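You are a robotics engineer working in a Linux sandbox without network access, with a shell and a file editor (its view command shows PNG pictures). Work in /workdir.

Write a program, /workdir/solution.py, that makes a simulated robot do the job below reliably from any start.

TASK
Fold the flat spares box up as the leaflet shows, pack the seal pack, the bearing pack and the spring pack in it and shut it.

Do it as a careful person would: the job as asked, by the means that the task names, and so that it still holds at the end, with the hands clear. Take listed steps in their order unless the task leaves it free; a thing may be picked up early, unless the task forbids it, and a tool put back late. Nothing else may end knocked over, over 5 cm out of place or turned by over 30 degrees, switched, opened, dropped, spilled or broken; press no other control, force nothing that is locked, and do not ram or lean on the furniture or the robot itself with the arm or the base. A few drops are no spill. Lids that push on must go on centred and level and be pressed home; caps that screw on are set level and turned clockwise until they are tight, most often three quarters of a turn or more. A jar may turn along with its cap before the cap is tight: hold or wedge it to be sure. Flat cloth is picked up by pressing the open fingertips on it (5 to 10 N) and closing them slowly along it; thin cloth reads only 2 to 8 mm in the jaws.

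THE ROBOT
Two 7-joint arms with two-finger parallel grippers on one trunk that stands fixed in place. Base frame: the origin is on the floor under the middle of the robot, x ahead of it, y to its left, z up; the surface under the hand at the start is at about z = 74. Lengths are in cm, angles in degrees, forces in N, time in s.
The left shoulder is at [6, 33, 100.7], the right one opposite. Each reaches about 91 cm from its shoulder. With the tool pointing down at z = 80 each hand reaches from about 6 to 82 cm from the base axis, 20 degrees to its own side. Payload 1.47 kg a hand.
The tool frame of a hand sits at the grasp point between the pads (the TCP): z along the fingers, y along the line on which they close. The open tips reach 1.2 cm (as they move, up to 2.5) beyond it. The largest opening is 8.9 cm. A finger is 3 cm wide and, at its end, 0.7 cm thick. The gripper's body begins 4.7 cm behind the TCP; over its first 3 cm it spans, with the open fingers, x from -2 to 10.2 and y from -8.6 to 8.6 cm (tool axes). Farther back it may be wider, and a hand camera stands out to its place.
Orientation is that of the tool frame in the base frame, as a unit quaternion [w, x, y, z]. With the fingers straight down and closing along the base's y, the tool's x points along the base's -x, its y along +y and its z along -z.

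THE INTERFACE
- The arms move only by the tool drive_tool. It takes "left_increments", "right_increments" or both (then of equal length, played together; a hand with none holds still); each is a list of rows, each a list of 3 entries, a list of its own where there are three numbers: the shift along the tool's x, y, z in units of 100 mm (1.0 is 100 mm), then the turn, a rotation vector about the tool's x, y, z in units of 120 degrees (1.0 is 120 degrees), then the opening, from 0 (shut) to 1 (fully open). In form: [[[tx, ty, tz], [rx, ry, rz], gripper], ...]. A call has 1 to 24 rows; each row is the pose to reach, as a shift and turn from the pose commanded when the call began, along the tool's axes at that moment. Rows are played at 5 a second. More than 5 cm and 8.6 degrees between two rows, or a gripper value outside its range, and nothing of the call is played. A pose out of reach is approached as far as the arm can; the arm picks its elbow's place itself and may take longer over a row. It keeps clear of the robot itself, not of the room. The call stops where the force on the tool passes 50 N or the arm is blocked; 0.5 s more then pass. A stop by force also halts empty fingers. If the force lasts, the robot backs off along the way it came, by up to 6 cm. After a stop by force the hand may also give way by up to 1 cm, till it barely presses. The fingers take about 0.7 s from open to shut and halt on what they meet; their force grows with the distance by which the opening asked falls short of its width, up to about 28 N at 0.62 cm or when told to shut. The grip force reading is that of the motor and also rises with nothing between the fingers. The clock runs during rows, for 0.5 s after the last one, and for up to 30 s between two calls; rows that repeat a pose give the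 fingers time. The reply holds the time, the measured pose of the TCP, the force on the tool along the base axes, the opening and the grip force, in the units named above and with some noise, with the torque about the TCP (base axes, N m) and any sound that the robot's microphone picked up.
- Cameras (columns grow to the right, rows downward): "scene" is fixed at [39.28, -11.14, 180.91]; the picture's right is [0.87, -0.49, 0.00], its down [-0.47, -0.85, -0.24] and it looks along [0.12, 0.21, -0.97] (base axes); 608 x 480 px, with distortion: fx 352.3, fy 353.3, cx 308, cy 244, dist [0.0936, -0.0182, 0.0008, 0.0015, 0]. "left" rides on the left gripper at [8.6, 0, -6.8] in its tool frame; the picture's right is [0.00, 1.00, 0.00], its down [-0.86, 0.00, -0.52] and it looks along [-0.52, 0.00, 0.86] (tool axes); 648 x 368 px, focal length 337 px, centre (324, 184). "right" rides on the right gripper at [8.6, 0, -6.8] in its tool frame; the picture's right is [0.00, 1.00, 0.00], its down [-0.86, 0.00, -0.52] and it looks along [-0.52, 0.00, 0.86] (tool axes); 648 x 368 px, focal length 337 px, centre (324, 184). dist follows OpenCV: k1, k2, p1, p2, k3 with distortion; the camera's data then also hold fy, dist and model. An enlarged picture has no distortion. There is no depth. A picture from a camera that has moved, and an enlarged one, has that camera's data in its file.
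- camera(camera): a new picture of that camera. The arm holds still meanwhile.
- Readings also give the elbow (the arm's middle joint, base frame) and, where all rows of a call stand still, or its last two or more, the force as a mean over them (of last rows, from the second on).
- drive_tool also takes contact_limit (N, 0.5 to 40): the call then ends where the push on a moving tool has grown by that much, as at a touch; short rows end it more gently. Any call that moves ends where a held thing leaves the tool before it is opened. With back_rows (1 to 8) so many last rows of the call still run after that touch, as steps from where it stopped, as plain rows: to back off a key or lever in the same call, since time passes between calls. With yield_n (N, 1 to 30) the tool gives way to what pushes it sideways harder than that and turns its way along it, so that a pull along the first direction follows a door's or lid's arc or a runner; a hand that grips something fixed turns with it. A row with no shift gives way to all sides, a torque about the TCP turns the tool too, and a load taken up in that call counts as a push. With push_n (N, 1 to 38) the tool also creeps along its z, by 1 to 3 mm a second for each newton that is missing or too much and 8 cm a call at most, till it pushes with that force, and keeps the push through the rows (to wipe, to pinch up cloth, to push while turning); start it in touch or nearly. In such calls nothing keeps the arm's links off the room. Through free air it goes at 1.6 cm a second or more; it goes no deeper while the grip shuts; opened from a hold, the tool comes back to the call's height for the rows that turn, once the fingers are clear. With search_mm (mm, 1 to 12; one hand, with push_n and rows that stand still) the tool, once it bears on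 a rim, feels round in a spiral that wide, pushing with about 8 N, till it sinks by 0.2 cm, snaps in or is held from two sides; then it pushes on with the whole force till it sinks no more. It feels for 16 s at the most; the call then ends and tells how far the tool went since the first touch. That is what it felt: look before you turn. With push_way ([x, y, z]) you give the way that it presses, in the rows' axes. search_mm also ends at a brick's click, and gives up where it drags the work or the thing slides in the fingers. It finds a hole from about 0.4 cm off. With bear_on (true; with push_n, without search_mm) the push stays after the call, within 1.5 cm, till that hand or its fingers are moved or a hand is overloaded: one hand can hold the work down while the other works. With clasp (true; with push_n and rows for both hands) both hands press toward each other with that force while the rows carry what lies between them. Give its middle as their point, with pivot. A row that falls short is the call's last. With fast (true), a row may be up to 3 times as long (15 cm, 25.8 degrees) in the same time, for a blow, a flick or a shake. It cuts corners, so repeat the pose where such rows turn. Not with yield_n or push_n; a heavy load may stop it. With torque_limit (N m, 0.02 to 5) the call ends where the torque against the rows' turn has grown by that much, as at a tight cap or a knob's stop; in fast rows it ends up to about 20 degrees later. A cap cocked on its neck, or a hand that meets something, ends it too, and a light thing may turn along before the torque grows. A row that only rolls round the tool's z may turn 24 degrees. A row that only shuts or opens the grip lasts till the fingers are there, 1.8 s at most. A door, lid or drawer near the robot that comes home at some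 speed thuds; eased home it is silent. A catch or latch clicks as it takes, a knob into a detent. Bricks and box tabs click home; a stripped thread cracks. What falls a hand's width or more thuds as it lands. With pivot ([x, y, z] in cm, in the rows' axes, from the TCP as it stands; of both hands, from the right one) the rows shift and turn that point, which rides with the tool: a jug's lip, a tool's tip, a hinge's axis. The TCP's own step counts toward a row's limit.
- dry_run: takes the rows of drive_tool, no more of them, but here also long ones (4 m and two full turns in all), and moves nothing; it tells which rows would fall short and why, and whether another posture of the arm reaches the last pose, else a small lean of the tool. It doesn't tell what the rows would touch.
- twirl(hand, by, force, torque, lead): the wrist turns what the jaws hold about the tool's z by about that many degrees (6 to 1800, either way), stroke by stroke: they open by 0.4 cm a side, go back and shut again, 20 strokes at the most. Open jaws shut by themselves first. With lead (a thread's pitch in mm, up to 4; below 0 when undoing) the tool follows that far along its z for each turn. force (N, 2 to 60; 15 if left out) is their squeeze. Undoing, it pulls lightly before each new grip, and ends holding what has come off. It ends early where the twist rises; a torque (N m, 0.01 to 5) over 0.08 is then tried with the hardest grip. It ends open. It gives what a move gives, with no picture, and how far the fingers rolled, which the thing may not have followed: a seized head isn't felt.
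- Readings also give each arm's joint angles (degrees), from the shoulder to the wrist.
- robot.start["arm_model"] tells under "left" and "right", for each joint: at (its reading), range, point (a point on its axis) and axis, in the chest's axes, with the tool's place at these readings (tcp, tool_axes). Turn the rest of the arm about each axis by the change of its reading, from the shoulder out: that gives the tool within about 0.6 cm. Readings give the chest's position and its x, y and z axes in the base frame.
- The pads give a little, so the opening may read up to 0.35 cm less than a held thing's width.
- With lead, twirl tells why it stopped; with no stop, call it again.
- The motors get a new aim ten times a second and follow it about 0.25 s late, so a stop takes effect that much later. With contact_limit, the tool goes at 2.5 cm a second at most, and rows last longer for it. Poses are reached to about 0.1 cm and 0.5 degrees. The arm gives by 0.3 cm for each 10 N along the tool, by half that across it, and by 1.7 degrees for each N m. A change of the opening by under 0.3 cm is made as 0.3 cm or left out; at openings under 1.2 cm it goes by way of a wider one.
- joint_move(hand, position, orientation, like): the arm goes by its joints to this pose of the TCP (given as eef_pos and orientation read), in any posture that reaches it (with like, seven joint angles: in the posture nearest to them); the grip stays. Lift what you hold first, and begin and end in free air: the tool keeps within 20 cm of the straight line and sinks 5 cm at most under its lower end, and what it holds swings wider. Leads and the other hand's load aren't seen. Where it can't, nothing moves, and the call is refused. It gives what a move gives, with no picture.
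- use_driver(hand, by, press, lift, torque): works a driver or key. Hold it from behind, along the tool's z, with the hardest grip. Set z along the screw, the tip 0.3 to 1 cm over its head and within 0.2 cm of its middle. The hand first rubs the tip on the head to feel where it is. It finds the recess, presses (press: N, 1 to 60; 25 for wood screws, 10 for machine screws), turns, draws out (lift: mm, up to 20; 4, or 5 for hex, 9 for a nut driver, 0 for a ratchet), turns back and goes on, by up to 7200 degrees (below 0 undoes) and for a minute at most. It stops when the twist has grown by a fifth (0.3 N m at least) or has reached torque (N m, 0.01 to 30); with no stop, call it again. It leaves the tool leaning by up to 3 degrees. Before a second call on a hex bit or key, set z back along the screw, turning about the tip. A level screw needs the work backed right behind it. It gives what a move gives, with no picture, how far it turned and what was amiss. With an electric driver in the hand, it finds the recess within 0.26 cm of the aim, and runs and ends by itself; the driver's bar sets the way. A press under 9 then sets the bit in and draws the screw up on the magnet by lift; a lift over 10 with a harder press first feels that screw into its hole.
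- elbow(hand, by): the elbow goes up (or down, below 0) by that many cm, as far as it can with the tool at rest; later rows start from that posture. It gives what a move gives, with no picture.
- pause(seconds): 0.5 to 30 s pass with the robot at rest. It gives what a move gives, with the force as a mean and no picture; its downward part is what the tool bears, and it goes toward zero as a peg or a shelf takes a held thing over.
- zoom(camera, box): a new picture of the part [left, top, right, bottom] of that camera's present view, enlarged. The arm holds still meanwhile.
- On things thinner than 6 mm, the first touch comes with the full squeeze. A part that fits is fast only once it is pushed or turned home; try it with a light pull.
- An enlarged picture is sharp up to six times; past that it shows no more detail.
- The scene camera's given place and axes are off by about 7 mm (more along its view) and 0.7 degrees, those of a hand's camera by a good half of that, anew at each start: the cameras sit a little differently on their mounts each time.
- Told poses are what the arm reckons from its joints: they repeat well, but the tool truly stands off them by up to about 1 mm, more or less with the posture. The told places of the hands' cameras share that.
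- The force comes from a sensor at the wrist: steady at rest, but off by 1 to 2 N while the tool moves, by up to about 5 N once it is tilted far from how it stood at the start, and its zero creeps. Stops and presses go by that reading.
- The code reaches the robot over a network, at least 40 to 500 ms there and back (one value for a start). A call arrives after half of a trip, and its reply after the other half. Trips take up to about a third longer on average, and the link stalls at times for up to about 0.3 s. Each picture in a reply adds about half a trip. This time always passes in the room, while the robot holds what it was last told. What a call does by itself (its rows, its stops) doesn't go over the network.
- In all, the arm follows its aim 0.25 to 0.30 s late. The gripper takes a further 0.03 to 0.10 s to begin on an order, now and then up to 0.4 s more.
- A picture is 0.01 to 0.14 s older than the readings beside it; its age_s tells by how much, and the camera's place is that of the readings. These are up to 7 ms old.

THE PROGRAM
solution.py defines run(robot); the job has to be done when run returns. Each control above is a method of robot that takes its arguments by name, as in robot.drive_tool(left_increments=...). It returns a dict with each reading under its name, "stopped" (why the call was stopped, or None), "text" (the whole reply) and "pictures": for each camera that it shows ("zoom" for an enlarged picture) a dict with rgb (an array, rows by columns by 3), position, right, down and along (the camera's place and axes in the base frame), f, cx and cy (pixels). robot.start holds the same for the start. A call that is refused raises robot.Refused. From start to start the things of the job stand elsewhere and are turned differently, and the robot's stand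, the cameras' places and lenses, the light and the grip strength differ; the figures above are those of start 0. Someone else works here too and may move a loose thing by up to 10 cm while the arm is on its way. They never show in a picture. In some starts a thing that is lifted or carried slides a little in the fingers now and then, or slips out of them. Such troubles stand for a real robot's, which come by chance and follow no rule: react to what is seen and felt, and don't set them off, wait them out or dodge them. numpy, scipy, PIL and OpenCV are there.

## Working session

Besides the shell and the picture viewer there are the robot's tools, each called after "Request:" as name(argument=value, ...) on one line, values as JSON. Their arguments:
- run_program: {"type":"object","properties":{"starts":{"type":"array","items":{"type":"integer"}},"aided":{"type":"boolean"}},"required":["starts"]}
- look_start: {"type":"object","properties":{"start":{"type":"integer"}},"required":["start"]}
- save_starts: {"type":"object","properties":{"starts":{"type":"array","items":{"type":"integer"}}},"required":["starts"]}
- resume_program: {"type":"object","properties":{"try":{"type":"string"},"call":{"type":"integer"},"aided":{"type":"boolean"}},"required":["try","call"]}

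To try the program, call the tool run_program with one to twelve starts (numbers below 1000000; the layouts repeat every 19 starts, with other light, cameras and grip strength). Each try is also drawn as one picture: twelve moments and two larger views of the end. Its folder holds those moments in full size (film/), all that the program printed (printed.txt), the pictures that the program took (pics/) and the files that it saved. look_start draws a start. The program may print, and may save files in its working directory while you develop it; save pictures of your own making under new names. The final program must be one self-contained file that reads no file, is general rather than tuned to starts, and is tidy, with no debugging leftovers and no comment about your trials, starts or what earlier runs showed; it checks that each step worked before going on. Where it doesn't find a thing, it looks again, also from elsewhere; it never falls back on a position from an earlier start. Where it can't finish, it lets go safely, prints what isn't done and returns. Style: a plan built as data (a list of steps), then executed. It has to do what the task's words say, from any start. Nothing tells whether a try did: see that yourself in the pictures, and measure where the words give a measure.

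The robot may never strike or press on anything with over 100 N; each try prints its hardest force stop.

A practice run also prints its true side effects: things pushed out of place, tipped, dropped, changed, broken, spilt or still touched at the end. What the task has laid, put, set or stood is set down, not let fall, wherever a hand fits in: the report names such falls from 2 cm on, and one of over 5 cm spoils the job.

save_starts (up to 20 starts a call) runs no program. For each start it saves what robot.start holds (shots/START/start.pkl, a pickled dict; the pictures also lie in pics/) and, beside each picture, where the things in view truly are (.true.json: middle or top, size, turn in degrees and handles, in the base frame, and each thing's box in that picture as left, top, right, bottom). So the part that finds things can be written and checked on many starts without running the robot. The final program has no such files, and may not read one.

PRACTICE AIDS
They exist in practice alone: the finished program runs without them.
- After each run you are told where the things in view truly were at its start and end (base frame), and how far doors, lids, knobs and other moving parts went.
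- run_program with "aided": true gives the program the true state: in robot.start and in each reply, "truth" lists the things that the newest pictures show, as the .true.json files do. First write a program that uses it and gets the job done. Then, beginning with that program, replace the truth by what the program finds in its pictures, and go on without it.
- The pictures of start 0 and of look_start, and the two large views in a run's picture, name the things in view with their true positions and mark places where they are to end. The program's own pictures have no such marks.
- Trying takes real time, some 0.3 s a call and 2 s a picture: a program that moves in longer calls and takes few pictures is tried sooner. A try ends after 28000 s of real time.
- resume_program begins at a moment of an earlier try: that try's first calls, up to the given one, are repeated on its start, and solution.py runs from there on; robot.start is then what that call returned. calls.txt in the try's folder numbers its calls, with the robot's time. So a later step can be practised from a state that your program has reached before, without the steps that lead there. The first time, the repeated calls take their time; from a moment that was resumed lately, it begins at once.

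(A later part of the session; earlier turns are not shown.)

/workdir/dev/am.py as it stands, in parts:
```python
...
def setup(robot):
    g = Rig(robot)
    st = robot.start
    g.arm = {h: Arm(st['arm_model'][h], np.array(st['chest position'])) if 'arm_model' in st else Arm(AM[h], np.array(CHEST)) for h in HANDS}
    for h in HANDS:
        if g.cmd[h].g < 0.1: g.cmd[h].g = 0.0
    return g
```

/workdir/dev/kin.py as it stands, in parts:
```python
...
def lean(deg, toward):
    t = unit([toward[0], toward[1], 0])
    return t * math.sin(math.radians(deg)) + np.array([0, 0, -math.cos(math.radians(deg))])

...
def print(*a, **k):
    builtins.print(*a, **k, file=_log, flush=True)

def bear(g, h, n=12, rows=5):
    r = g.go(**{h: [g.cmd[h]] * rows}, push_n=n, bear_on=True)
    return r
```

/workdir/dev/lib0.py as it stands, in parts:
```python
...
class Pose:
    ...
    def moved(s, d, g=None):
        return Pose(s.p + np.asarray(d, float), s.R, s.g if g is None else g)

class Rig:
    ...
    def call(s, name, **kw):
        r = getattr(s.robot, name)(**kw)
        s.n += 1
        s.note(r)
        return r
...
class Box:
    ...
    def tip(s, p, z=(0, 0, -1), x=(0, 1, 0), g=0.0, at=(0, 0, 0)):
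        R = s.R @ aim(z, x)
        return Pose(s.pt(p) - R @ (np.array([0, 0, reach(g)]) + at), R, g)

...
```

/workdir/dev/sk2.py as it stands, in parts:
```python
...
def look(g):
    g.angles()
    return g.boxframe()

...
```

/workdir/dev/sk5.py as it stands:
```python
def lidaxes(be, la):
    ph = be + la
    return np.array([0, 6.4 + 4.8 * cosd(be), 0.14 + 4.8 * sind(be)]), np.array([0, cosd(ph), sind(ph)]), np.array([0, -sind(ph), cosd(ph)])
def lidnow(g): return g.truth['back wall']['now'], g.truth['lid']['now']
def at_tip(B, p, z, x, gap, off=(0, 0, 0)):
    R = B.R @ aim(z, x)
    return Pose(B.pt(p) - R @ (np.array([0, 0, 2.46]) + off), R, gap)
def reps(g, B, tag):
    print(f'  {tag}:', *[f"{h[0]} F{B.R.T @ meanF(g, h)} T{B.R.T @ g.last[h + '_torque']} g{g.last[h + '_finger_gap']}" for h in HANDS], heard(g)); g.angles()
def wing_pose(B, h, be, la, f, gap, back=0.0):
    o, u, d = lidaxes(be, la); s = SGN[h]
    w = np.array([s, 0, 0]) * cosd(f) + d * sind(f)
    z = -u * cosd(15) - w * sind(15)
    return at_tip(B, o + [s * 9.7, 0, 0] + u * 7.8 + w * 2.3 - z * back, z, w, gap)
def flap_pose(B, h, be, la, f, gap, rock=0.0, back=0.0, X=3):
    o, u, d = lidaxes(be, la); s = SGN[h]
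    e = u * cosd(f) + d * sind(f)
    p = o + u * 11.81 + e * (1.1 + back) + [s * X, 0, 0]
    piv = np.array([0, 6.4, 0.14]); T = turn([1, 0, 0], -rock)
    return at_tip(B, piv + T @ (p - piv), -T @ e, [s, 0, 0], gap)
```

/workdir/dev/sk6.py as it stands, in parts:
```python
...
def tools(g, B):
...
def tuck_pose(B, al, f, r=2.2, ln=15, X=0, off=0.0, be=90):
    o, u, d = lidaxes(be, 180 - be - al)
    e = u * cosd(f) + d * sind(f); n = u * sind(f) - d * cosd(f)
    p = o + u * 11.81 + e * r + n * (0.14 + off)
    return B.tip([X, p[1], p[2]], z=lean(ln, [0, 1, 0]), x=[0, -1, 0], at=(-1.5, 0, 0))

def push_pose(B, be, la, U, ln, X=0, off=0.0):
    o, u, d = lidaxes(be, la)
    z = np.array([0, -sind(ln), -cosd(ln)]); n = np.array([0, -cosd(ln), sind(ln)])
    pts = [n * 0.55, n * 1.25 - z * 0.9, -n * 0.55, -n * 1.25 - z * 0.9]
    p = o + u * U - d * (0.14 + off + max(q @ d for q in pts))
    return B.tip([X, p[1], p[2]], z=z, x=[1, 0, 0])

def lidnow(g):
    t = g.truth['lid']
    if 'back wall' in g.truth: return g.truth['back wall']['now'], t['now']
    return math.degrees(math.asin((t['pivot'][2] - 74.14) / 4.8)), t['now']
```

Request:
resume_program(try="043_start16", call=323, aided=true)

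```text
start 16: the program ran to its end; ended at 565 s after 16 calls; force stops 0; side effects: none; picture: runs/047_start16/film.png
truly, at the start (base frame, cm): flat spares box middle [51.6, 16.2, 74.1], turned 82.0 degrees; seal pack middle [42.5, 41.0, 74.9], turned -66.0 degrees; flat spares box inside top [51.5, 16.2, 74.3], turned 82.0 degrees; bearing pack middle [46.4, -3.4, 74.9], turned 140.0 degrees; spring pack middle [44.4, -21.2, 74.9], turned -146.0 degrees; flat spares box left side middle [50.0, 3.7, 74.1], turned to 0.0 degrees (shut 90.0, open 0.0); flat spares box left back ear middle [41.3, 4.9, 74.1], turned to 0.0 degrees (shut 90.0, open 0.0); flat spares box left front ear middle [58.9, 2.6, 74.1], turned to -0.0 degrees (shut 90.0, open 0.0); flat spares box left lid wing middle [32.9, 7.1, 74.1], turned to 0.0 degrees (shut 90.0, open 0.0); flat spares box right lid wing middle [35.9, 29.9, 74.1], turned to 0.0 degrees (shut 90.0, open 0.0); flat spares box right back ear middle [44.6, 29.8, 74.1], turned to 0.0 degrees (shut 90.0, open 0.0); flat spares box lid middle [34.7, 18.5, 74.1], turned to -0.0 degrees (shut 90.0, open 0.0); flat spares box back wall middle [42.9, 17.4, 74.1], turned to -0.0 degrees (shut 90.0, open 0.0); flat spares box lid flap middle [26.9, 19.5, 74.1], turned to -0.0 degrees (shut 90.0, open 0.0); flat spares box front wall middle [60.4, 15.0, 74.1], turned to -0.0 degrees (shut 90.0, open 0.0); flat spares box right side middle [53.3, 28.6, 74.1], turned to 0.0 degrees (shut 90.0, open 0.0)
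truly, at the end (base frame, cm): flat spares box middle [54.1, -4.3, 74.1], turned 90.0 degrees; seal pack middle [53.5, 1.1, 75.2], turned -90.0 degrees; flat spares box inside top [53.9, -4.3, 74.3], turned 90.0 degrees; bearing pack middle [53.4, -3.9, 75.2], turned 0.0 degrees; spring pack middle [53.6, -10.0, 75.2], turned -90.0 degrees; flat spares box left lid wing middle [42.3, -13.9, 83.5], turned to 93.7 degrees (shut 90.0, open 0.0); flat spares box right lid wing middle [42.3, 5.4, 83.5], turned to 92.1 degrees (shut 90.0, open 0.0); flat spares box lid flap middle [38.6, -4.3, 89.1], turned to 55.3 degrees (shut 90.0, open 0.0); flat spares box right side middle [54.0, 5.9, 76.6], turned to 88.7 degrees (shut 90.0, open 0.0); flat spares box left side middle [54.1, -14.4, 76.6], turned to 90.2 degrees (shut 90.0, open 0.0); flat spares box right back ear middle [48.1, 3.2, 76.6], turned to 93.5 degrees (shut 90.0, open 0.0); flat spares box left back ear middle [48.4, -11.7, 76.5], turned to 98.3 degrees (shut 90.0, open 0.0); flat spares box lid middle [40.9, -4.3, 82.3], turned to 17.1 degrees (shut 90.0, open 0.0); flat spares box right front ear middle [60.1, 3.0, 76.6], turned to 89.6 degrees (shut 90.0, open 0.0); flat spares box back wall middle [45.8, -4.3, 75.7], turned to 41.1 degrees (shut 90.0, open 0.0); flat spares box wall top middle [60.2, -4.3, 79.0], turned to 80.8 degrees (shut 90.0, open 0.0)
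truly, parts that move: flat spares box left side turns from 90 (shut) to 0 (open) degrees: 0 at the start, 0 to 90.2 on the way, 90.2 at the end; flat spares box left back ear turns from 90 (shut) to 0 (open) degrees: 0 at the start, 0 to 98.3 on the way, 98.3 at the end; flat spares box left front ear turns from 90 (shut) to 0 (open) degrees: -0 at the start, -0 to -0 on the way, -0 at the end; flat spares box left lid wing turns from 90 (shut) to 0 (open) degrees: 0 at the start, 0 to 156.7 on the way, 93.7 at the end; flat spares box right lid wing turns from 90 (shut) to 0 (open) degrees: 0 at the start, 0 to 154.4 on the way, 92.1 at the end; flat spares box right back ear turns from 90 (shut) to 0 (open) degrees: 0 at the start, 0 to 93.5 on the way, 93.5 at the end; flat spares box lid turns from 90 (shut) to 0 (open) degrees: -0 at the start, -0 to 17.9 on the way, 17.1 at the end; flat spares box back wall turns from 90 (shut) to 0 (open) degrees: -0 at the start, -0 to 46.9 on the way, 41.1 at the end
```

```bash
cd /workdir; dev/lg3
```

```text
runs/047_start16 | box [54.0, -4.1, 74.1] 90.0 0 {llw: 49.6, rlw: 50.1, lf: 55.4, lid: 17.6, }
 near: l F[-1. -0.1 1.1] r F[ 1.6 -2.1 -2.6] | box [54.0, -4.1, 74.1] 90.0 0 {llw: 49.6, rlw: 50.1, lf: 55.4, lid: 17.6, bw: 41.7, }
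[56.1, -12.8, -24.9, 156.5, 121.7, 13.7, -8.5] [60.0, -27.2, -45.2, 164.5, 94.2, 9.3, 0.7]
 90: l F[2.9 0.1 0. ] r F[-2.2 -1.9 -2.3] | box [54.0, -4.1, 74.1] 90.0 0 {llw: 85.7, rlw: 84.7, lf: 55.4, lid: 17.8, bw: 46.9, }
3.55 3.6 3.54
 130: l F[2.7 0.1 1.3] r F[-2. -1.5 -2.6] | box [54.0, -4.1, 74.1] 90.0 0 {llw: 127.6, rlw: 125.6, lf: 55.3, lid: 17.9, bw: 41.0, }
2.52 2.57 2.52812359471305
 stopped: stopped in row 5 (left hand): the held thing left the tool; the comman []
 157: l F[2.4 0.1 1.9] r F[-1.3 -2.1 -2.6] | box [54.1, -4.1, 74.1] 90.0 0 {llw: 156.6, rlw: 154.3, lf: 55.3, lid: 17.4, bw: 40.9, }
1.45 1.45 1.441064064951163
 off: l F[-0.9 -0. 1.2] r F[ 1.9 -1.4 -2.3] | box [54.1, -4.3, 74.1] 90.0 0 {llw: 93.7, rlw: 92.1, lf: 55.3, lid: 17.1, bw: 41.1, }
 clear: l F[ 0.3 -0.2 0.4] r F[-0.5 0.5 -0.1] | box [54.1, -4.3, 74.1] 90.0 0 {llw: 93.7, rlw: 92.1, lf: 55.3, lid: 17.1, bw: 41.1, }
calls 16
```

```bash
cd /workdir/dev; cat > e30.py <<'E'
def run(robot):
    g = setup(robot)
    B = look(g); be, la = lidnow(g)
    rep, go = tools(g, B)
    K = lambda up: B.tip([-1, -6.5, 5.07 + up], z=lean(22, [0, 1, 0]), x=[0, -1, 0])
    go(right=[B.tip([-18, -6, 14], x=[-1, -1, 0]), K(6), K(0.3)]); bear(g, 'right', 8, rows=6); rep('held')
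    T = lambda t, off=0, ln=45: push_pose(B, be + (90 - be) * t, la + (46 - la) * t, 8, ln, X=1, off=off)
    go(left=[B.tip([20, 20, 20], x=[1, 0, 0]), T(0, 3).moved([0, 0, 8]), T(0, 2)])
    for ts in ((0, .1, .2, .3), (.4, .5, .6, .7), (.8, .9, 1)):
        go(left=[T(t) for t in ts + ts[-1:] * 2], step=1.5); rep(ts[-1])
    go(right=[K(1), K(3).moved(B.R @ [0, -2, 0]), K(11).moved(B.R @ [0, -3, 0])]); rep('released')
    F = lambda al, f, off=0: tuck_pose(B, al, f, ln=np.interp(f - al, [10, 50], [0, 15]), off=off)
    go(right=[F(44, 55, 2), F(44, 55), F(40, 57)] + [F(37, 58)] * 3, step=1); rep('on flap')
    A = lambda off, up=0: B.tip([0, 7.41 + off, 3.2 + up], z=lean(20, [0, -1, 0]), x=[1, 0, 0])
    go(left=[T(1, 2), A(2, 6), A(1)] + [A(0)] * 3, step=2); rep('backed')
    g.call('pause', seconds=0.5); print('calls', g.n)
    for a in ((32, 65), (28, 75), (25, 88), (22, 98), (18, 102), (14, 102), (11, 100)):
        go(right=[F(*a)] * 3, step=0.6); rep(a)
    go(right=[F(11, 100, 1.5)] * 3, step=0.5); rep('let go')
    g.call('camera', camera='right')
    D = lambda z: B.tip([0, -3.5, z], x=[0, -1, 0])
    go(right=[F(11, 100, 1.5).moved([0, 0, 5]), D(10), D(7)]); rep('above')
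    for z in (6.2, 5.6, 5.2, 4.9, 4.6):
        go(right=[D(z)] * 3, step=0.5); rep(z)
    go(right=[D(6), D(10)], step=1); rep('off')
    go(left=[A(1), A(2, 8)], step=1); rep('clear')
    g.call('camera', camera='right')
    g.call('pause', seconds=20); rep('later')
    g.call('pause', seconds=0.5); print('calls', g.n)
E
./mk.sh lib0.py kin.py am.py sk2.py sk3.py sk4.py sk5.py sk6.py e30.py
```

```text
(no output)
```

Request:
resume_program(try="047_start16", call=339, aided=true)

```text
start 16: the program crashed; ended at 583 s after 12 calls; force stops 0; side effects: sb box lid is still touched; picture: runs/048_start16/film.png
truly, at the start (base frame, cm): flat spares box middle [51.6, 16.2, 74.1], turned 82.0 degrees; seal pack middle [42.5, 41.0, 74.9], turned -66.0 degrees; flat spares box inside top [51.5, 16.2, 74.3], turned 82.0 degrees; bearing pack middle [46.4, -3.4, 74.9], turned 140.0 degrees; spring pack middle [44.4, -21.2, 74.9], turned -146.0 degrees; flat spares box left side middle [50.0, 3.7, 74.1], turned to 0.0 degrees (shut 90.0, open 0.0); flat spares box left back ear middle [41.3, 4.9, 74.1], turned to 0.0 degrees (shut 90.0, open 0.0); flat spares box left front ear middle [58.9, 2.6, 74.1], turned to -0.0 degrees (shut 90.0, open 0.0); flat spares box left lid wing middle [32.9, 7.1, 74.1], turned to 0.0 degrees (shut 90.0, open 0.0); flat spares box right lid wing middle [35.9, 29.9, 74.1], turned to 0.0 degrees (shut 90.0, open 0.0); flat spares box right back ear middle [44.6, 29.8, 74.1], turned to 0.0 degrees (shut 90.0, open 0.0); flat spares box lid middle [34.7, 18.5, 74.1], turned to -0.0 degrees (shut 90.0, open 0.0); flat spares box back wall middle [42.9, 17.4, 74.1], turned to -0.0 degrees (shut 90.0, open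 0.0); flat spares box lid flap middle [26.9, 19.5, 74.1], turned to -0.0 degrees (shut 90.0, open 0.0); flat spares box front wall middle [60.4, 15.0, 74.1], turned to -0.0 degrees (shut 90.0, open 0.0); flat spares box right side middle [53.3, 28.6, 74.1], turned to 0.0 degrees (shut 90.0, open 0.0)
truly, at the end (base frame, cm): flat spares box middle [54.1, -4.3, 74.1], turned 90.0 degrees; seal pack middle [53.5, 1.1, 75.2], turned -90.0 degrees; flat spares box inside top [53.9, -4.3, 74.3], turned 90.0 degrees; bearing pack middle [53.4, -3.9, 75.2], turned 0.0 degrees; spring pack middle [53.5, -10.0, 75.2], turned -90.0 degrees; flat spares box lid middle [51.9, -4.3, 83.1], turned to 45.0 degrees (shut 90.0, open 0.0); flat spares box wall top middle [60.2, -4.3, 79.0], turned to 80.8 degrees (shut 90.0, open 0.0); flat spares box lid flap middle [58.1, -4.3, 86.8], turned to 55.3 degrees (shut 90.0, open 0.0); flat spares box front wall middle [60.5, -4.3, 76.6], turned to 89.5 degrees (shut 90.0, open 0.0); flat spares box inner wall middle [59.8, -4.3, 76.7], turned to 98.2 degrees (shut 90.0, open 0.0); flat spares box right lid wing middle [53.4, 5.4, 82.0], turned to 92.0 degrees (shut 90.0, open 0.0); flat spares box back wall middle [47.7, -4.3, 76.6], turned to 90.7 degrees (shut 90.0, open 0.0); flat spares box right front ear middle [60.1, 3.0, 76.6], turned to 89.6 degrees (shut 90.0, open 0.0); flat spares box left lid wing middle [53.4, -13.9, 82.0], turned to 93.5 degrees (shut 90.0, open 0.0); flat spares box right back ear middle [48.2, 3.2, 76.6], turned to 94.4 degrees (shut 90.0, open 0.0); flat spares box left back ear middle [48.4, -11.7, 76.5], turned to 98.3 degrees (shut 90.0, open 0.0)
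truly, parts that move: flat spares box left side turns from 90 (shut) to 0 (open) degrees: 0 at the start, 0 to 90.2 on the way, 90.2 at the end; flat spares box left back ear turns from 90 (shut) to 0 (open) degrees: 0 at the start, 0 to 98.3 on the way, 98.3 at the end; flat spares box left front ear turns from 90 (shut) to 0 (open) degrees: -0 at the start, -0 to -0 on the way, -0 at the end; flat spares box left lid wing turns from 90 (shut) to 0 (open) degrees: 0 at the start, 0 to 156.7 on the way, 93.5 at the end; flat spares box right lid wing turns from 90 (shut) to 0 (open) degrees: 0 at the start, 0 to 154.4 on the way, 92 at the end; flat spares box right back ear turns from 90 (shut) to 0 (open) degrees: 0 at the start, 0 to 94.4 on the way, 94.4 at the end; flat spares box lid turns from 90 (shut) to 0 (open) degrees: -0 at the start, -0 to 45 on the way, 45 at the end; flat spares box back wall turns from 90 (shut) to 0 (open) degrees: -0 at the start, -0 to 90.7 on the way, 90.7 at the end
Traceback (most recent call last):
  File "solution.py", line 681, in run
    go(right=[K(1), K(3).moved(B.R @ [0, -2, 0]), K(11).moved(B.R @ [0, -3, 0])]); rep('released')
    ~~^^^^^^^^^^^^^^^^^^^^^^^^^^^^^^^^^^^^^^^^^^^^^^^^^^^^^^^^^^^^^^^^^^^^^^^^^^^
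  File "solution.py", line 642, in go
    assert not r['stopped'] and 'out of reach' not in r['text']
           ^^^^^^^^^^^^^^^^^^^^^^^^^^^^^^^^^^^^^^^^^^^^^^^^^^^^
AssertionError
```

```bash
cd /workdir; dev/lg3
```

```text
runs/048_start16 | box [54.1, -4.3, 74.1] 90.0 0 {llw: 93.7, rlw: 92.1, lf: 55.3, lid: 17.1, bw: 41.1, }
 held: l F[ 0.3 -0.1 0.4] r F[ 0.3 -1.5 5.2] | box [54.1, -4.3, 74.1] 90.0 0 {llw: 93.7, rlw: 92.1, lf: 55.3, lid: 17.1, bw: 41.1, }
 0.3: l F[-0.9 1.4 0.6] r F[ 0.4 -2. 7.9] | box [54.1, -4.3, 74.1] 90.0 0 {llw: 93.6, rlw: 92.1, lf: 55.3, lid: 20.3, bw: 60.0, }
 0.7: l F[-0.8 1.7 0.8] r F[ 0.3 -2. 7.9] | box [54.1, -4.3, 74.1] 90.0 0 {llw: 93.6, rlw: 92.1, lf: 55.3, lid: 27.4, bw: 81.8, }
 1: l F[-1. 2.7 1.3] r F[ 0.3 -2. 7.9] | box [54.1, -4.3, 74.1] 90.0 0 {llw: 93.5, rlw: 92.0, lf: 55.3, lid: 44.9, bw: 90.7, }
 stopped: [right hand out of reach, approached as far as the arm can: row 2 (row 2: the arm is stretched; short by 0.6 cm and 0.0 degrees)]
```

```bash
cd /workdir/dev; python3 - <<'E'
s=open('e30.py').read()
a=s.index("    K = lambda"); b=s.index("    F = lambda")
head=s[:a]
new='''    T = lambda t, off=0, ln=45: push_pose(B, 90, 46, 8, ln, X=1, off=off)
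    go(right=[g.cmd['right'].moved([0, 0, 1]), B.tip([-1, -9.5, 10], z=lean(8, [0, 1, 0]), x=[0, -1, 0]), B.tip([-1, -9.5, 15], x=[0, -1, 0])]); rep('released')
'''
open('e31.py','w').write(head+new+s[b:])
E
tail -3 ../runs/048_start16/calls.txt | cut -c1-150; ./mk.sh lib0.py kin.py am.py sk2.py sk3.py sk4.py sk5.py sk6.py e31.py; sed -i 's/B = look(g); be, la = lidnow(g)\n    rep/XX/' ../solution.py
```

```text
349 581.2 s drive_tool
350 581.3 s camera
351 582.6 s drive_tool
```

Request:
resume_program(try="048_start16", call=350, aided=true)

```text
start 16: the program ran to its end; ended at 640 s after 45 calls; force stops 0; side effects: none; picture: runs/049_start16/film.png
truly, at the start (base frame, cm): flat spares box middle [51.6, 16.2, 74.1], turned 82.0 degrees; seal pack middle [42.5, 41.0, 74.9], turned -66.0 degrees; flat spares box inside top [51.5, 16.2, 74.3], turned 82.0 degrees; bearing pack middle [46.4, -3.4, 74.9], turned 140.0 degrees; spring pack middle [44.4, -21.2, 74.9], turned -146.0 degrees; flat spares box left side middle [50.0, 3.7, 74.1], turned to 0.0 degrees (shut 90.0, open 0.0); flat spares box left back ear middle [41.3, 4.9, 74.1], turned to 0.0 degrees (shut 90.0, open 0.0); flat spares box left front ear middle [58.9, 2.6, 74.1], turned to -0.0 degrees (shut 90.0, open 0.0); flat spares box left lid wing middle [32.9, 7.1, 74.1], turned to 0.0 degrees (shut 90.0, open 0.0); flat spares box right lid wing middle [35.9, 29.9, 74.1], turned to 0.0 degrees (shut 90.0, open 0.0); flat spares box right back ear middle [44.6, 29.8, 74.1], turned to 0.0 degrees (shut 90.0, open 0.0); flat spares box lid middle [34.7, 18.5, 74.1], turned to -0.0 degrees (shut 90.0, open 0.0); flat spares box back wall middle [42.9, 17.4,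 74.1], turned to -0.0 degrees (shut 90.0, open 0.0); flat spares box lid flap middle [26.9, 19.5, 74.1], turned to -0.0 degrees (shut 90.0, open 0.0); flat spares box front wall middle [60.4, 15.0, 74.1], turned to -0.0 degrees (shut 90.0, open 0.0); flat spares box right side middle [53.3, 28.6, 74.1], turned to 0.0 degrees (shut 90.0, open 0.0)
truly, at the end (base frame, cm): flat spares box middle [56.7, -4.4, 74.1], turned 89.0 degrees; seal pack middle [56.2, 1.0, 75.2], turned -91.0 degrees; flat spares box inside top [56.5, -4.4, 74.3], turned 89.0 degrees; bearing pack middle [56.0, -4.0, 75.2], turned -1.0 degrees; spring pack middle [56.0, -10.1, 75.2], turned -91.0 degrees; flat spares box lid middle [47.8, -4.2, 83.8], turned to 43.6 degrees (shut 90.0, open 0.0); flat spares box lid flap middle [50.0, -4.2, 90.5], turned to 59.1 degrees (shut 90.0, open 0.0); flat spares box wall top middle [62.8, -4.5, 79.0], turned to 80.9 degrees (shut 90.0, open 0.0); flat spares box inner wall middle [62.4, -4.4, 76.7], turned to 98.2 degrees (shut 90.0, open 0.0); flat spares box front wall middle [63.1, -4.5, 76.6], turned to 89.5 degrees (shut 90.0, open 0.0); flat spares box left lid wing middle [49.4, -13.8, 83.9], turned to 93.5 degrees (shut 90.0, open 0.0); flat spares box right lid wing middle [49.7, 5.4, 83.9], turned to 92.0 degrees (shut 90.0, open 0.0); flat spares box back wall middle [48.8, -4.2, 76.0], turned to 51.2 degrees (shut 90.0, open 0.0); flat spares box left back ear middle [50.9, -11.7, 76.5], turned to 98.3 degrees (shut 90.0, open 0.0); flat spares box right back ear middle [50.9, 3.2, 76.6], turned to 93.8 degrees (shut 90.0, open 0.0); flat spares box right side middle [56.9, 5.8, 76.6], turned to 88.7 degrees (shut 90.0, open 0.0)
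truly, parts that move: flat spares box left side turns from 90 (shut) to 0 (open) degrees: 0 at the start, 0 to 90.2 on the way, 90.2 at the end; flat spares box left back ear turns from 90 (shut) to 0 (open) degrees: 0 at the start, 0 to 98.3 on the way, 98.3 at the end; flat spares box left front ear turns from 90 (shut) to 0 (open) degrees: -0 at the start, -0 to -0 on the way, -0 at the end; flat spares box left lid wing turns from 90 (shut) to 0 (open) degrees: 0 at the start, 0 to 93.7 on the way, 93.5 at the end; flat spares box right lid wing turns from 90 (shut) to 0 (open) degrees: 0 at the start, 0 to 92.1 on the way, 92 at the end; flat spares box right back ear turns from 90 (shut) to 0 (open) degrees: 0 at the start, 0 to 94.4 on the way, 93.8 at the end; flat spares box lid turns from 90 (shut) to 0 (open) degrees: -0 at the start, -0 to 77.1 on the way, 43.6 at the end; flat spares box back wall turns from 90 (shut) to 0 (open) degrees: -0 at the start, -0 to 90.7 on the way, 51.2 at the end
```

```bash
cd /workdir; dev/lg3
```

```text
runs/049_start16 | box [54.1, -4.3, 74.1] 90.0 0 {lid: 44.9, lf: 55.3, rlw: 92.0, bw: 90.7, llw: 93.5, }
 released: l F[-0.7 1.5 2.5] r F[-0. 0.4 0.1] | box [54.1, -4.3, 74.1] 90.0 0 {lid: 45.0, lf: 55.3, rlw: 92.0, bw: 90.7, llw: 93.5, }
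 on flap: l F[-0.8 1. 0.6] r F[-0.2 -0.4 1.4] | box [54.0, -4.3, 74.1] 90.0 0 {lid: 52.9, lf: 67.0, rlw: 92.0, bw: 90.7, llw: 93.5, }
 backed: l F[0.3 2.4 1.4] r F[-0.3 -1.2 1.6] | box [54.1, -4.3, 74.1] 90.0 0 {lid: 52.6, lf: 68.6, rlw: 92.0, bw: 90.6, llw: 93.5, }
calls 8
 (32, 65): l F[-0.1 3.1 1. ] r F[-1. -1.5 1.8] | box [54.1, -4.3, 74.1] 90.0 0 {lid: 57.9, lf: 75.6, rlw: 92.0, bw: 90.6, llw: 93.5, }
 (28, 75): l F[-0.1 3.3 1. ] r F[ 0.3 -2.9 2.1] | box [54.1, -4.3, 74.1] 90.0 0 {lid: 62.3, lf: 83.8, rlw: 92.0, bw: 90.6, llw: 93.5, }
 (25, 88): l F[0.1 3.7 1.1] r F[-0.3 -3.6 2.2] | box [54.1, -4.3, 74.1] 90.0 0 {lid: 66.1, lf: 90.9, rlw: 92.0, bw: 90.4, llw: 93.5, }
 (22, 98): l F[0.3 4.2 1.2] r F[-0.1 -4.1 2.1] | box [54.1, -4.3, 74.1] 90.0 0 {lid: 69.6, lf: 99.1, rlw: 92.0, bw: 90.0, llw: 93.5, }
 (18, 102): l F[0.5 4.7 1.4] r F[ 0.2 -4.6 1.6] | box [54.1, -4.3, 74.1] 90.0 0 {lid: 74.2, lf: 103.7, rlw: 92.0, bw: 89.7, llw: 93.5, }
 (14, 102): l F[0.2 4.1 1.1] r F[-0.6 -3.1 4.7] | box [54.1, -4.3, 74.1] 90.0 0 {lid: 76.8, lf: 102.3, rlw: 92.0, bw: 90.0, llw: 93.5, }
 (11, 100): l F[0. 3.7 0.8] r F[-2.6 -0.3 13.2] | box [54.1, -4.3, 74.2] 90.0 0 {lid: 77.1, lf: 99.5, rlw: 92.0, bw: 90.0, llw: 93.5, }
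 let go: l F[-0.3 2.4 0.9] r F[-1. 1.3 9.1] | box [54.2, -4.3, 74.2] 90.0 0 {lid: 45.4, lf: 59.1, rlw: 92.0, bw: 88.7, llw: 93.5, }
 above: l F[-0.2 0.3 0.5] r F[-0.4 -0. 0. ] | box [56.6, -4.3, 74.1] 89.0 0 {lid: 45.2, lf: 59.1, rlw: 92.0, bw: 59.2, llw: 93.5, }
 6.2: l F[-0.1 1. 0.5] r F[-0.2 -0.4 1. ] | box [56.6, -4.3, 74.1] 89.0 0 {lid: 46.5, lf: 65.1, rlw: 92.0, bw: 58.4, llw: 93.5, }
 5.6: l F[-0. 1.6 0.2] r F[-0.4 -0.6 1.6] | box [56.6, -4.3, 74.1] 89.0 0 {lid: 46.8, lf: 74.8, rlw: 92.0, bw: 58.1, llw: 93.5, }
 5.2: l F[ 0.1 2.9 -0.3] r F[-0.6 -1.2 3.8] | box [56.6, -4.3, 74.1] 89.0 0 {lid: 48.6, lf: 75.9, rlw: 92.0, bw: 57.3, llw: 93.5, }
 4.9: l F[ 0.2 3.7 -0.6] r F[-0.8 -1.6 5. ] | box [56.7, -4.3, 74.1] 89.0 0 {lid: 49.4, lf: 81.2, rlw: 92.0, bw: 56.5, llw: 93.5, }
 4.6: l F[ 0.2 4.3 -1. ] r F[-0.6 -1.9 5.7] | box [56.7, -4.3, 74.1] 89.0 0 {lid: 51.1, lf: 88.4, rlw: 92.0, bw: 55.7, llw: 93.5, }
 off: l F[-0.1 0.6 0.7] r F[-0.3 -0. 0. ] | box [56.7, -4.4, 74.1] 89.0 0 {lid: 46.2, lf: 59.1, rlw: 92.0, bw: 58.4, llw: 93.5, }
 clear: l F[-0.2 0.2 0.5] r F[-0.4 -0.1 -0.1] | box [56.7, -4.4, 74.1] 89.0 0 {lid: 43.6, lf: 59.1, rlw: 92.0, bw: 51.2, llw: 93.5, }
 later: l F[-0. 0.4 0.6] r F[-0.4 -0. 0. ] | box [56.7, -4.4, 74.1] 89.0 0 {lid: 43.6, lf: 59.1, rlw: 92.0, bw: 51.2, llw: 93.5, }
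calls 45
```

```bash
cd /workdir/dev; cat > e32.py <<'E'
def run(robot):
    g = setup(robot)
    B = look(g)
    rep, go = tools(g, B)
    F = lambda al, f, off=0: tuck_pose(B, al, f, ln=np.interp(f - al, [10, 50], [0, 15]), off=off)
    A = lambda off, up=0: B.tip([0, 7.41 + off, 3.2 + up], z=lean(20, [0, -1, 0]), x=[1, 0, 0])
    go(right=[F(*a) for a in ((32, 65), (28, 75), (25, 88), (22, 98), (18, 102), (14, 102), (12, 103), (12, 103), (12, 103))], step=0.6); rep('tucked')
    T = lambda la, off=0, U=7.5, ln=30: push_pose(B, 90, la, U, ln, X=0, off=off)
    go(left=[A(1)] * 3, step=0.5); rep('backer off')
    go(left=[A(1, 7), T(77, 2.5), T(77), T(78), T(78)], step=1.5); rep('on lid')
    go(right=[F(12, 103, 0.8).moved([0, 0, 0.5]), F(12, 103, 1.5).moved([0, 0, 8])], step=1); rep('let go')
    g.call('pause', seconds=0.5); print('calls', g.n)
    for la in (82, 86, 89, 91, 93, 95):
        go(left=[T(la)] * 4, step=0.5); rep(la)
    g.call('camera', camera='right')
    g.call('pause', seconds=20); rep('dwelt')
    g.call('pause', seconds=0.5); print('calls', g.n)
    for la in (90, 87, 84, 80, 76):
        go(left=[T(la)] * 4, step=0.3); rep(la)
    g.call('pause', seconds=20); rep('later')
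    g.call('camera', camera='right')
    g.call('pause', seconds=0.5); print('calls', g.n)
E
./mk.sh lib0.py kin.py am.py sk2.py sk3.py sk4.py sk5.py sk6.py e32.py
```

```text
(no output)
```

Request:
resume_program(try="049_start16", call=358, aided=true)

```text
start 16: the program ran to its end; ended at 666 s after 40 calls; force stops 0; side effects: none; picture: runs/050_start16/film.png
truly, at the start (base frame, cm): flat spares box middle [51.6, 16.2, 74.1], turned 82.0 degrees; seal pack middle [42.5, 41.0, 74.9], turned -66.0 degrees; flat spares box inside top [51.5, 16.2, 74.3], turned 82.0 degrees; bearing pack middle [46.4, -3.4, 74.9], turned 140.0 degrees; spring pack middle [44.4, -21.2, 74.9], turned -146.0 degrees; flat spares box left side middle [50.0, 3.7, 74.1], turned to 0.0 degrees (shut 90.0, open 0.0); flat spares box left back ear middle [41.3, 4.9, 74.1], turned to 0.0 degrees (shut 90.0, open 0.0); flat spares box left front ear middle [58.9, 2.6, 74.1], turned to -0.0 degrees (shut 90.0, open 0.0); flat spares box left lid wing middle [32.9, 7.1, 74.1], turned to 0.0 degrees (shut 90.0, open 0.0); flat spares box right lid wing middle [35.9, 29.9, 74.1], turned to 0.0 degrees (shut 90.0, open 0.0); flat spares box right back ear middle [44.6, 29.8, 74.1], turned to 0.0 degrees (shut 90.0, open 0.0); flat spares box lid middle [34.7, 18.5, 74.1], turned to -0.0 degrees (shut 90.0, open 0.0); flat spares box back wall middle [42.9, 17.4, 74.1], turned to -0.0 degrees (shut 90.0, open 0.0); flat spares box lid flap middle [26.9, 19.5, 74.1], turned to -0.0 degrees (shut 90.0, open 0.0); flat spares box front wall middle [60.4, 15.0, 74.1], turned to -0.0 degrees (shut 90.0, open 0.0); flat spares box right side middle [53.3, 28.6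, 74.1], turned to 0.0 degrees (shut 90.0, open 0.0)
truly, at the end (base frame, cm): flat spares box inside top [53.8, -4.3, 74.3], turned 90.0 degrees; flat spares box lid middle [53.2, -4.3, 78.6], turned to 95.4 degrees (shut 90.0, open 0.0); flat spares box wall top middle [60.0, -4.3, 79.0], turned to 80.9 degrees (shut 90.0, open 0.0); flat spares box lid flap middle [59.2, -4.3, 76.4], turned to 84.2 degrees (shut 90.0, open 0.0); flat spares box inner wall middle [59.7, -4.3, 76.7], turned to 98.2 degrees (shut 90.0, open 0.0); flat spares box back wall middle [47.4, -4.4, 76.6], turned to 87.6 degrees (shut 90.0, open 0.0); flat spares box front wall middle [60.4, -4.3, 76.6], turned to 89.5 degrees (shut 90.0, open 0.0); flat spares box left lid wing middle [53.4, -14.0, 76.9], turned to 92.3 degrees (shut 90.0, open 0.0); flat spares box right lid wing middle [53.4, 5.3, 76.9], turned to 90.7 degrees (shut 90.0, open 0.0); flat spares box left side middle [54.0, -14.5, 76.6], turned to 90.2 degrees (shut 90.0, open 0.0); flat spares box right side middle [53.9, 5.8, 76.6], turned to 89.8 degrees (shut 90.0, open 0.0)
truly, parts that move: flat spares box left side turns from 90 (shut) to 0 (open) degrees: 0 at the start, 0 to 90.2 on the way, 90.2 at the end; flat spares box left back ear turns from 90 (shut) to 0 (open) degrees: 0 at the start, 0 to 98.3 on the way, 89.4 at the end; flat spares box left front ear turns from 90 (shut) to 0 (open) degrees: -0 at the start, -0 to -0 on the way, -0 at the end; flat spares box left lid wing turns from 90 (shut) to 0 (open) degrees: 0 at the start, 0 to 93.5 on the way, 92.3 at the end; flat spares box right lid wing turns from 90 (shut) to 0 (open) degrees: 0 at the start, 0 to 92 on the way, 90.7 at the end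; flat spares box right back ear turns from 90 (shut) to 0 (open) degrees: 0 at the start, 0 to 94.4 on the way, 89.7 at the end; flat spares box lid turns from 90 (shut) to 0 (open) degrees: -0 at the start, -0 to 95.4 on the way, 95.4 at the end; flat spares box back wall turns from 90 (shut) to 0 (open) degrees: -0 at the start, -0 to 90.7 on the way, 87.6 at the end
```

```bash
cd /workdir; dev/lg3
```

```text
runs/050_start16 | box [54.1, -4.3, 74.1] 90.0 0 {lf: 68.9, bw: 90.6, lid: 52.6, llw: 93.5, rlw: 92.0, }
 tucked: l F[0.1 3.5 1.4] r F[ 0.5 -3.6 2.5] | box [54.1, -4.3, 74.1] 90.0 0 {lf: 100.5, bw: 90.0, lid: 74.0, llw: 93.5, rlw: 92.0, }
 backer off: l F[-0.2 0.4 0.7] r F[-0.6 -1.8 3.1] | box [54.0, -4.3, 74.1] 90.0 0 {lf: 93.4, bw: 86.0, lid: 77.5, llw: 93.5, rlw: 92.0, }
 on lid: l F[0.2 1.5 3.5] r F[-0.8 -0.8 3.4] | box [53.9, -4.3, 74.1] 90.0 0 {lf: 93.1, bw: 86.1, lid: 80.2, llw: 93.4, rlw: 91.9, }
 let go: l F[-0.3 0.6 3.5] r F[-0.3 -0.1 0.2] | box [53.9, -4.3, 74.1] 90.0 0 {lf: 93.1, bw: 86.1, lid: 80.3, llw: 93.3, rlw: 91.9, }
calls 10
 82: l F[-0.1 -0.2 3.3] r F[-0.4 -0.1 0.3] | box [53.9, -4.3, 74.1] 90.0 0 {lf: 92.4, bw: 86.5, lid: 83.8, llw: 92.9, rlw: 91.3, }
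 86: l F[-0.3 0.1 3.2] r F[-0.4 -0.1 0.3] | box [53.9, -4.3, 74.1] 90.0 0 {lf: 90.8, bw: 86.9, lid: 87.4, llw: 92.6, rlw: 90.9, }
 89: l F[-0.2 -0.5 3.3] r F[-0.4 -0.1 0.3] | box [53.9, -4.3, 74.1] 90.0 0 {lf: 89.2, bw: 87.1, lid: 89.8, llw: 92.4, rlw: 90.8, }
 91: l F[-0.2 -0.8 2.9] r F[-0.4 -0.1 0.3] | box [53.9, -4.3, 74.1] 90.0 0 {lf: 87.7, bw: 87.3, lid: 91.8, llw: 92.3, rlw: 90.7, }
 93: l F[-0.1 -0.4 3.1] r F[-0.4 -0.1 0.3] | box [53.9, -4.3, 74.1] 90.0 0 {lf: 86.1, bw: 87.4, lid: 93.6, llw: 92.3, rlw: 90.7, }
 95: l F[-0.1 0. 3.1] r F[-0.4 -0.1 0.3] | box [53.9, -4.3, 74.1] 90.0 0 {lf: 84.5, bw: 87.5, lid: 95.1, llw: 92.3, rlw: 90.7, }
 dwelt: l F[-0.2 0.3 2. ] r F[-0.4 -0.1 0.4] | box [53.9, -4.3, 74.1] 90.0 0 {lf: 84.3, bw: 87.6, lid: 95.4, llw: 92.3, rlw: 90.7, }
calls 26
 90: l F[-0.4 0.7 0.6] r F[-0.4 -0.2 0.3] | box [53.9, -4.3, 74.1] 90.0 0 {lf: 84.2, bw: 87.6, lid: 95.4, llw: 92.3, rlw: 90.7, }
 87: l F[-0.4 0.7 0.5] r F[-0.4 -0.2 0.3] | box [53.9, -4.3, 74.1] 90.0 0 {lf: 84.2, bw: 87.6, lid: 95.4, llw: 92.3, rlw: 90.7, }
 84: l F[-0.4 0.7 0.4] r F[-0.4 -0.2 0.3] | box [53.9, -4.3, 74.1] 90.0 0 {lf: 84.2, bw: 87.6, lid: 95.4, llw: 92.3, rlw: 90.7, }
 80: l F[-0.3 0.7 0.5] r F[-0.4 -0.2 0.3] | box [53.9, -4.3, 74.1] 90.0 0 {lf: 84.2, bw: 87.6, lid: 95.4, llw: 92.3, rlw: 90.7, }
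 76: l F[-0.2 0.7 0.3] r F[-0.4 -0.2 0.3] | box [53.9, -4.3, 74.1] 90.0 0 {lf: 84.2, bw: 87.6, lid: 95.4, llw: 92.3, rlw: 90.7, }
 later: l F[-0.3 0.6 0.3] r F[-0.4 -0.2 0.2] | box [53.9, -4.3, 74.1] 90.0 0 {lf: 84.2, bw: 87.6, lid: 95.4, llw: 92.3, rlw: 90.7, }
calls 40
```

View /workdir/runs/050_start16/film.png

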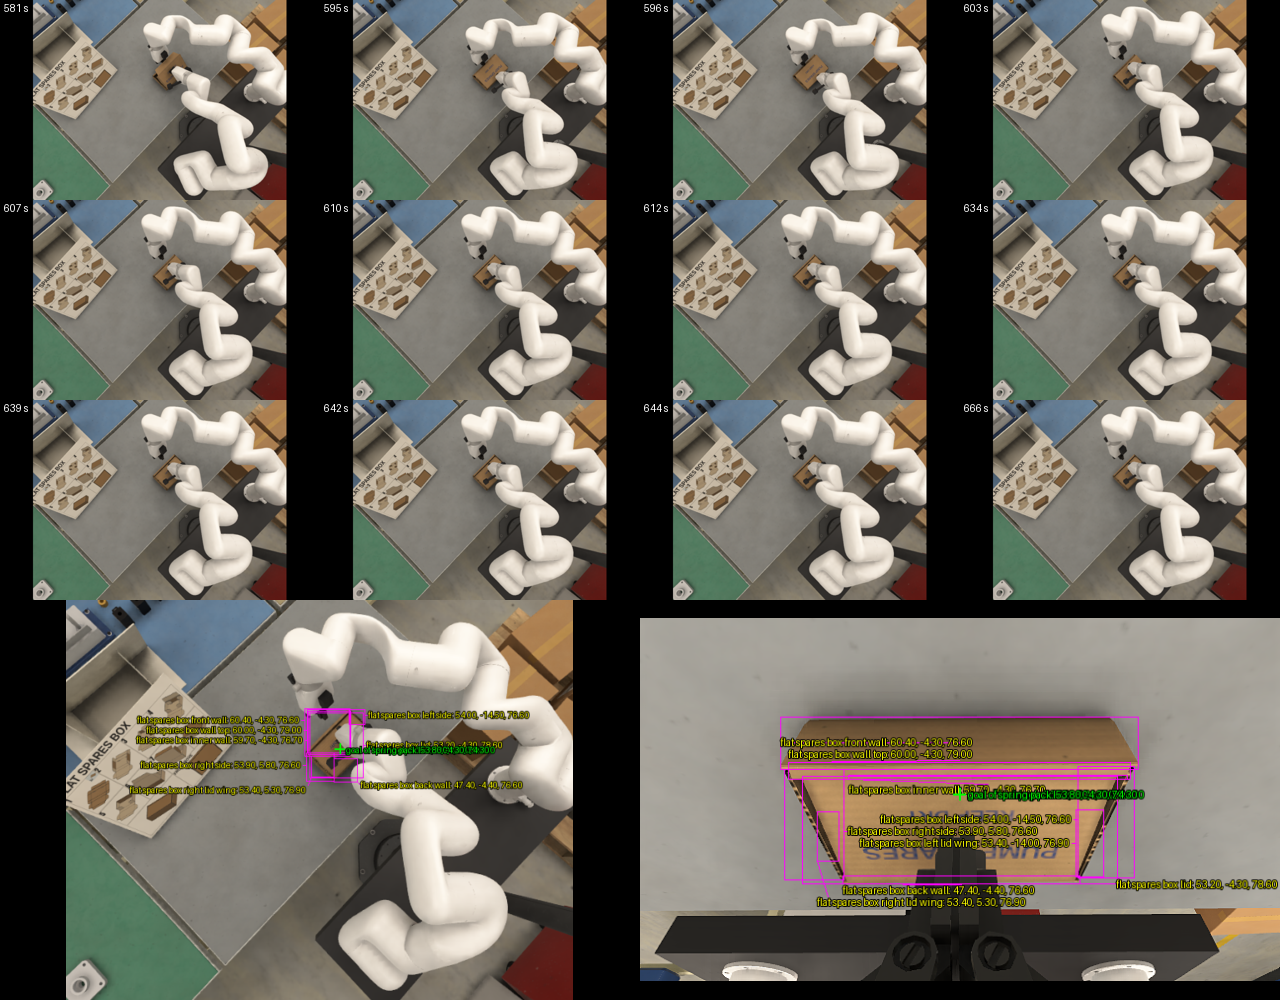

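```bash
cd /workdir; nproc; free -g | head -2; python3 -c "import cv2,scipy,numpy;print(cv2.__version__,scipy.__version__,numpy.__version__)"; cat dev/vis0.py dev/mont.py; ls runs/050_start16/pics | head -30; cat shots/16/pics/000_scene.json shots/16/pics/000_left.json
```

```text
2
               total        used        free      shared  buff/cache   available
Mem:               3           0           3           0           0           3
4.12.0 1.16.1 2.3.5
import numpy as np, cv2, pickle, json, glob
def project(pic, P):
    P=np.asarray(P,float)-np.array(pic['position'])
    x,y,z=P@np.array(pic['right']),P@np.array(pic['down']),P@np.array(pic['along'])
    z=np.maximum(z,1e-3); x,y=x/z,y/z
    if pic.get('dist') is not None:
        k1,k2,p1,p2,k3=pic['dist']; r2=np.minimum(x*x+y*y,2.0); q=1+r2*(k1+r2*(k2+r2*k3))
        x,y=x*q+2*p1*x*y+p2*(r2+2*x*x),y*q+p1*(r2+2*y*y)+2*p2*x*y
    return np.stack([pic['cx']+pic['f']*x,pic['cy']+pic.get('fy',pic['f'])*y],-1)
def top(pic,x0,x1,y0,y1,res,z=74.0):
    X,Y=np.meshgrid(np.arange(x1,x0,-res),np.arange(y1,y0,-res),indexing='ij')
    uv=project(pic,np.stack([X,Y,np.full_like(X,z)],-1)).astype(np.float32)
    return cv2.remap(pic['rgb'],uv[...,0]-0.5,uv[...,1]-0.5,cv2.INTER_LINEAR)
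def truth(s):
    T={}
    for f in glob.glob(f'/workdir/shots/{s}/pics/*.true.json'):
        for t in json.load(open(f))['things']: T[t['name']]=t
    return T
def load(s): return pickle.load(open(f'/workdir/shots/{s}/start.pkl','rb'))
import sys,glob
from PIL import Image
fs=sys.argv[3:]; cols=int(sys.argv[1]); sc=float(sys.argv[2])
ims=[Image.open(f).convert('RGB') for f in fs]
ims=[i.resize((int(i.width*sc),int(i.height*sc)),Image.LANCZOS) for i in ims]
W=max(i.width for i in ims);H=max(i.height for i in ims)
o=Image.new('RGB',(cols*W,-(-len(ims)//cols)*H))
for k,i in enumerate(ims): o.paste(i,((k%cols)*W,(k//cols)*H))
o.save('/tmp/m.png'); print(o.size)
413_scene.json
413_scene.png
415_scene.json
415_scene.png
417_scene.json
417_scene.png
419_scene.json
419_scene.png
421_scene.json
421_scene.png
424_scene.json
424_scene.png
426_scene.json
426_scene.png
428_scene.json
428_scene.png
430_scene.json
430_scene.png
432_scene.json
432_scene.png
434_scene.json
434_scene.png
435_right.json
435_right.png
437_scene.json
437_scene.png
440_scene.json
440_scene.png
442_scene.json
442_scene.png
{"position": [33.51, 24.38, 184.69], "right": [-0.7133, -0.7009, 0.0], "down": [-0.6939, 0.7061, -0.1414], "along": [0.0991, -0.1008, -0.99], "f": 398.2, "cx": 308.0, "cy": 244.0, "fy": 399.3, "dist": [0.0936, -0.0182, 0.0008, 0.0015, 0], "model": "radial", "age_s": 0.037}{"position": [30.42, 24.82, 112.61], "right": [0.0023, 1.0, -0.0014], "down": [0.8561, -0.0012, 0.5169], "along": [0.5169, -0.0024, -0.8561], "f": 337.4, "cx": 324.0, "cy": 184.0, "age_s": 0.034}
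```

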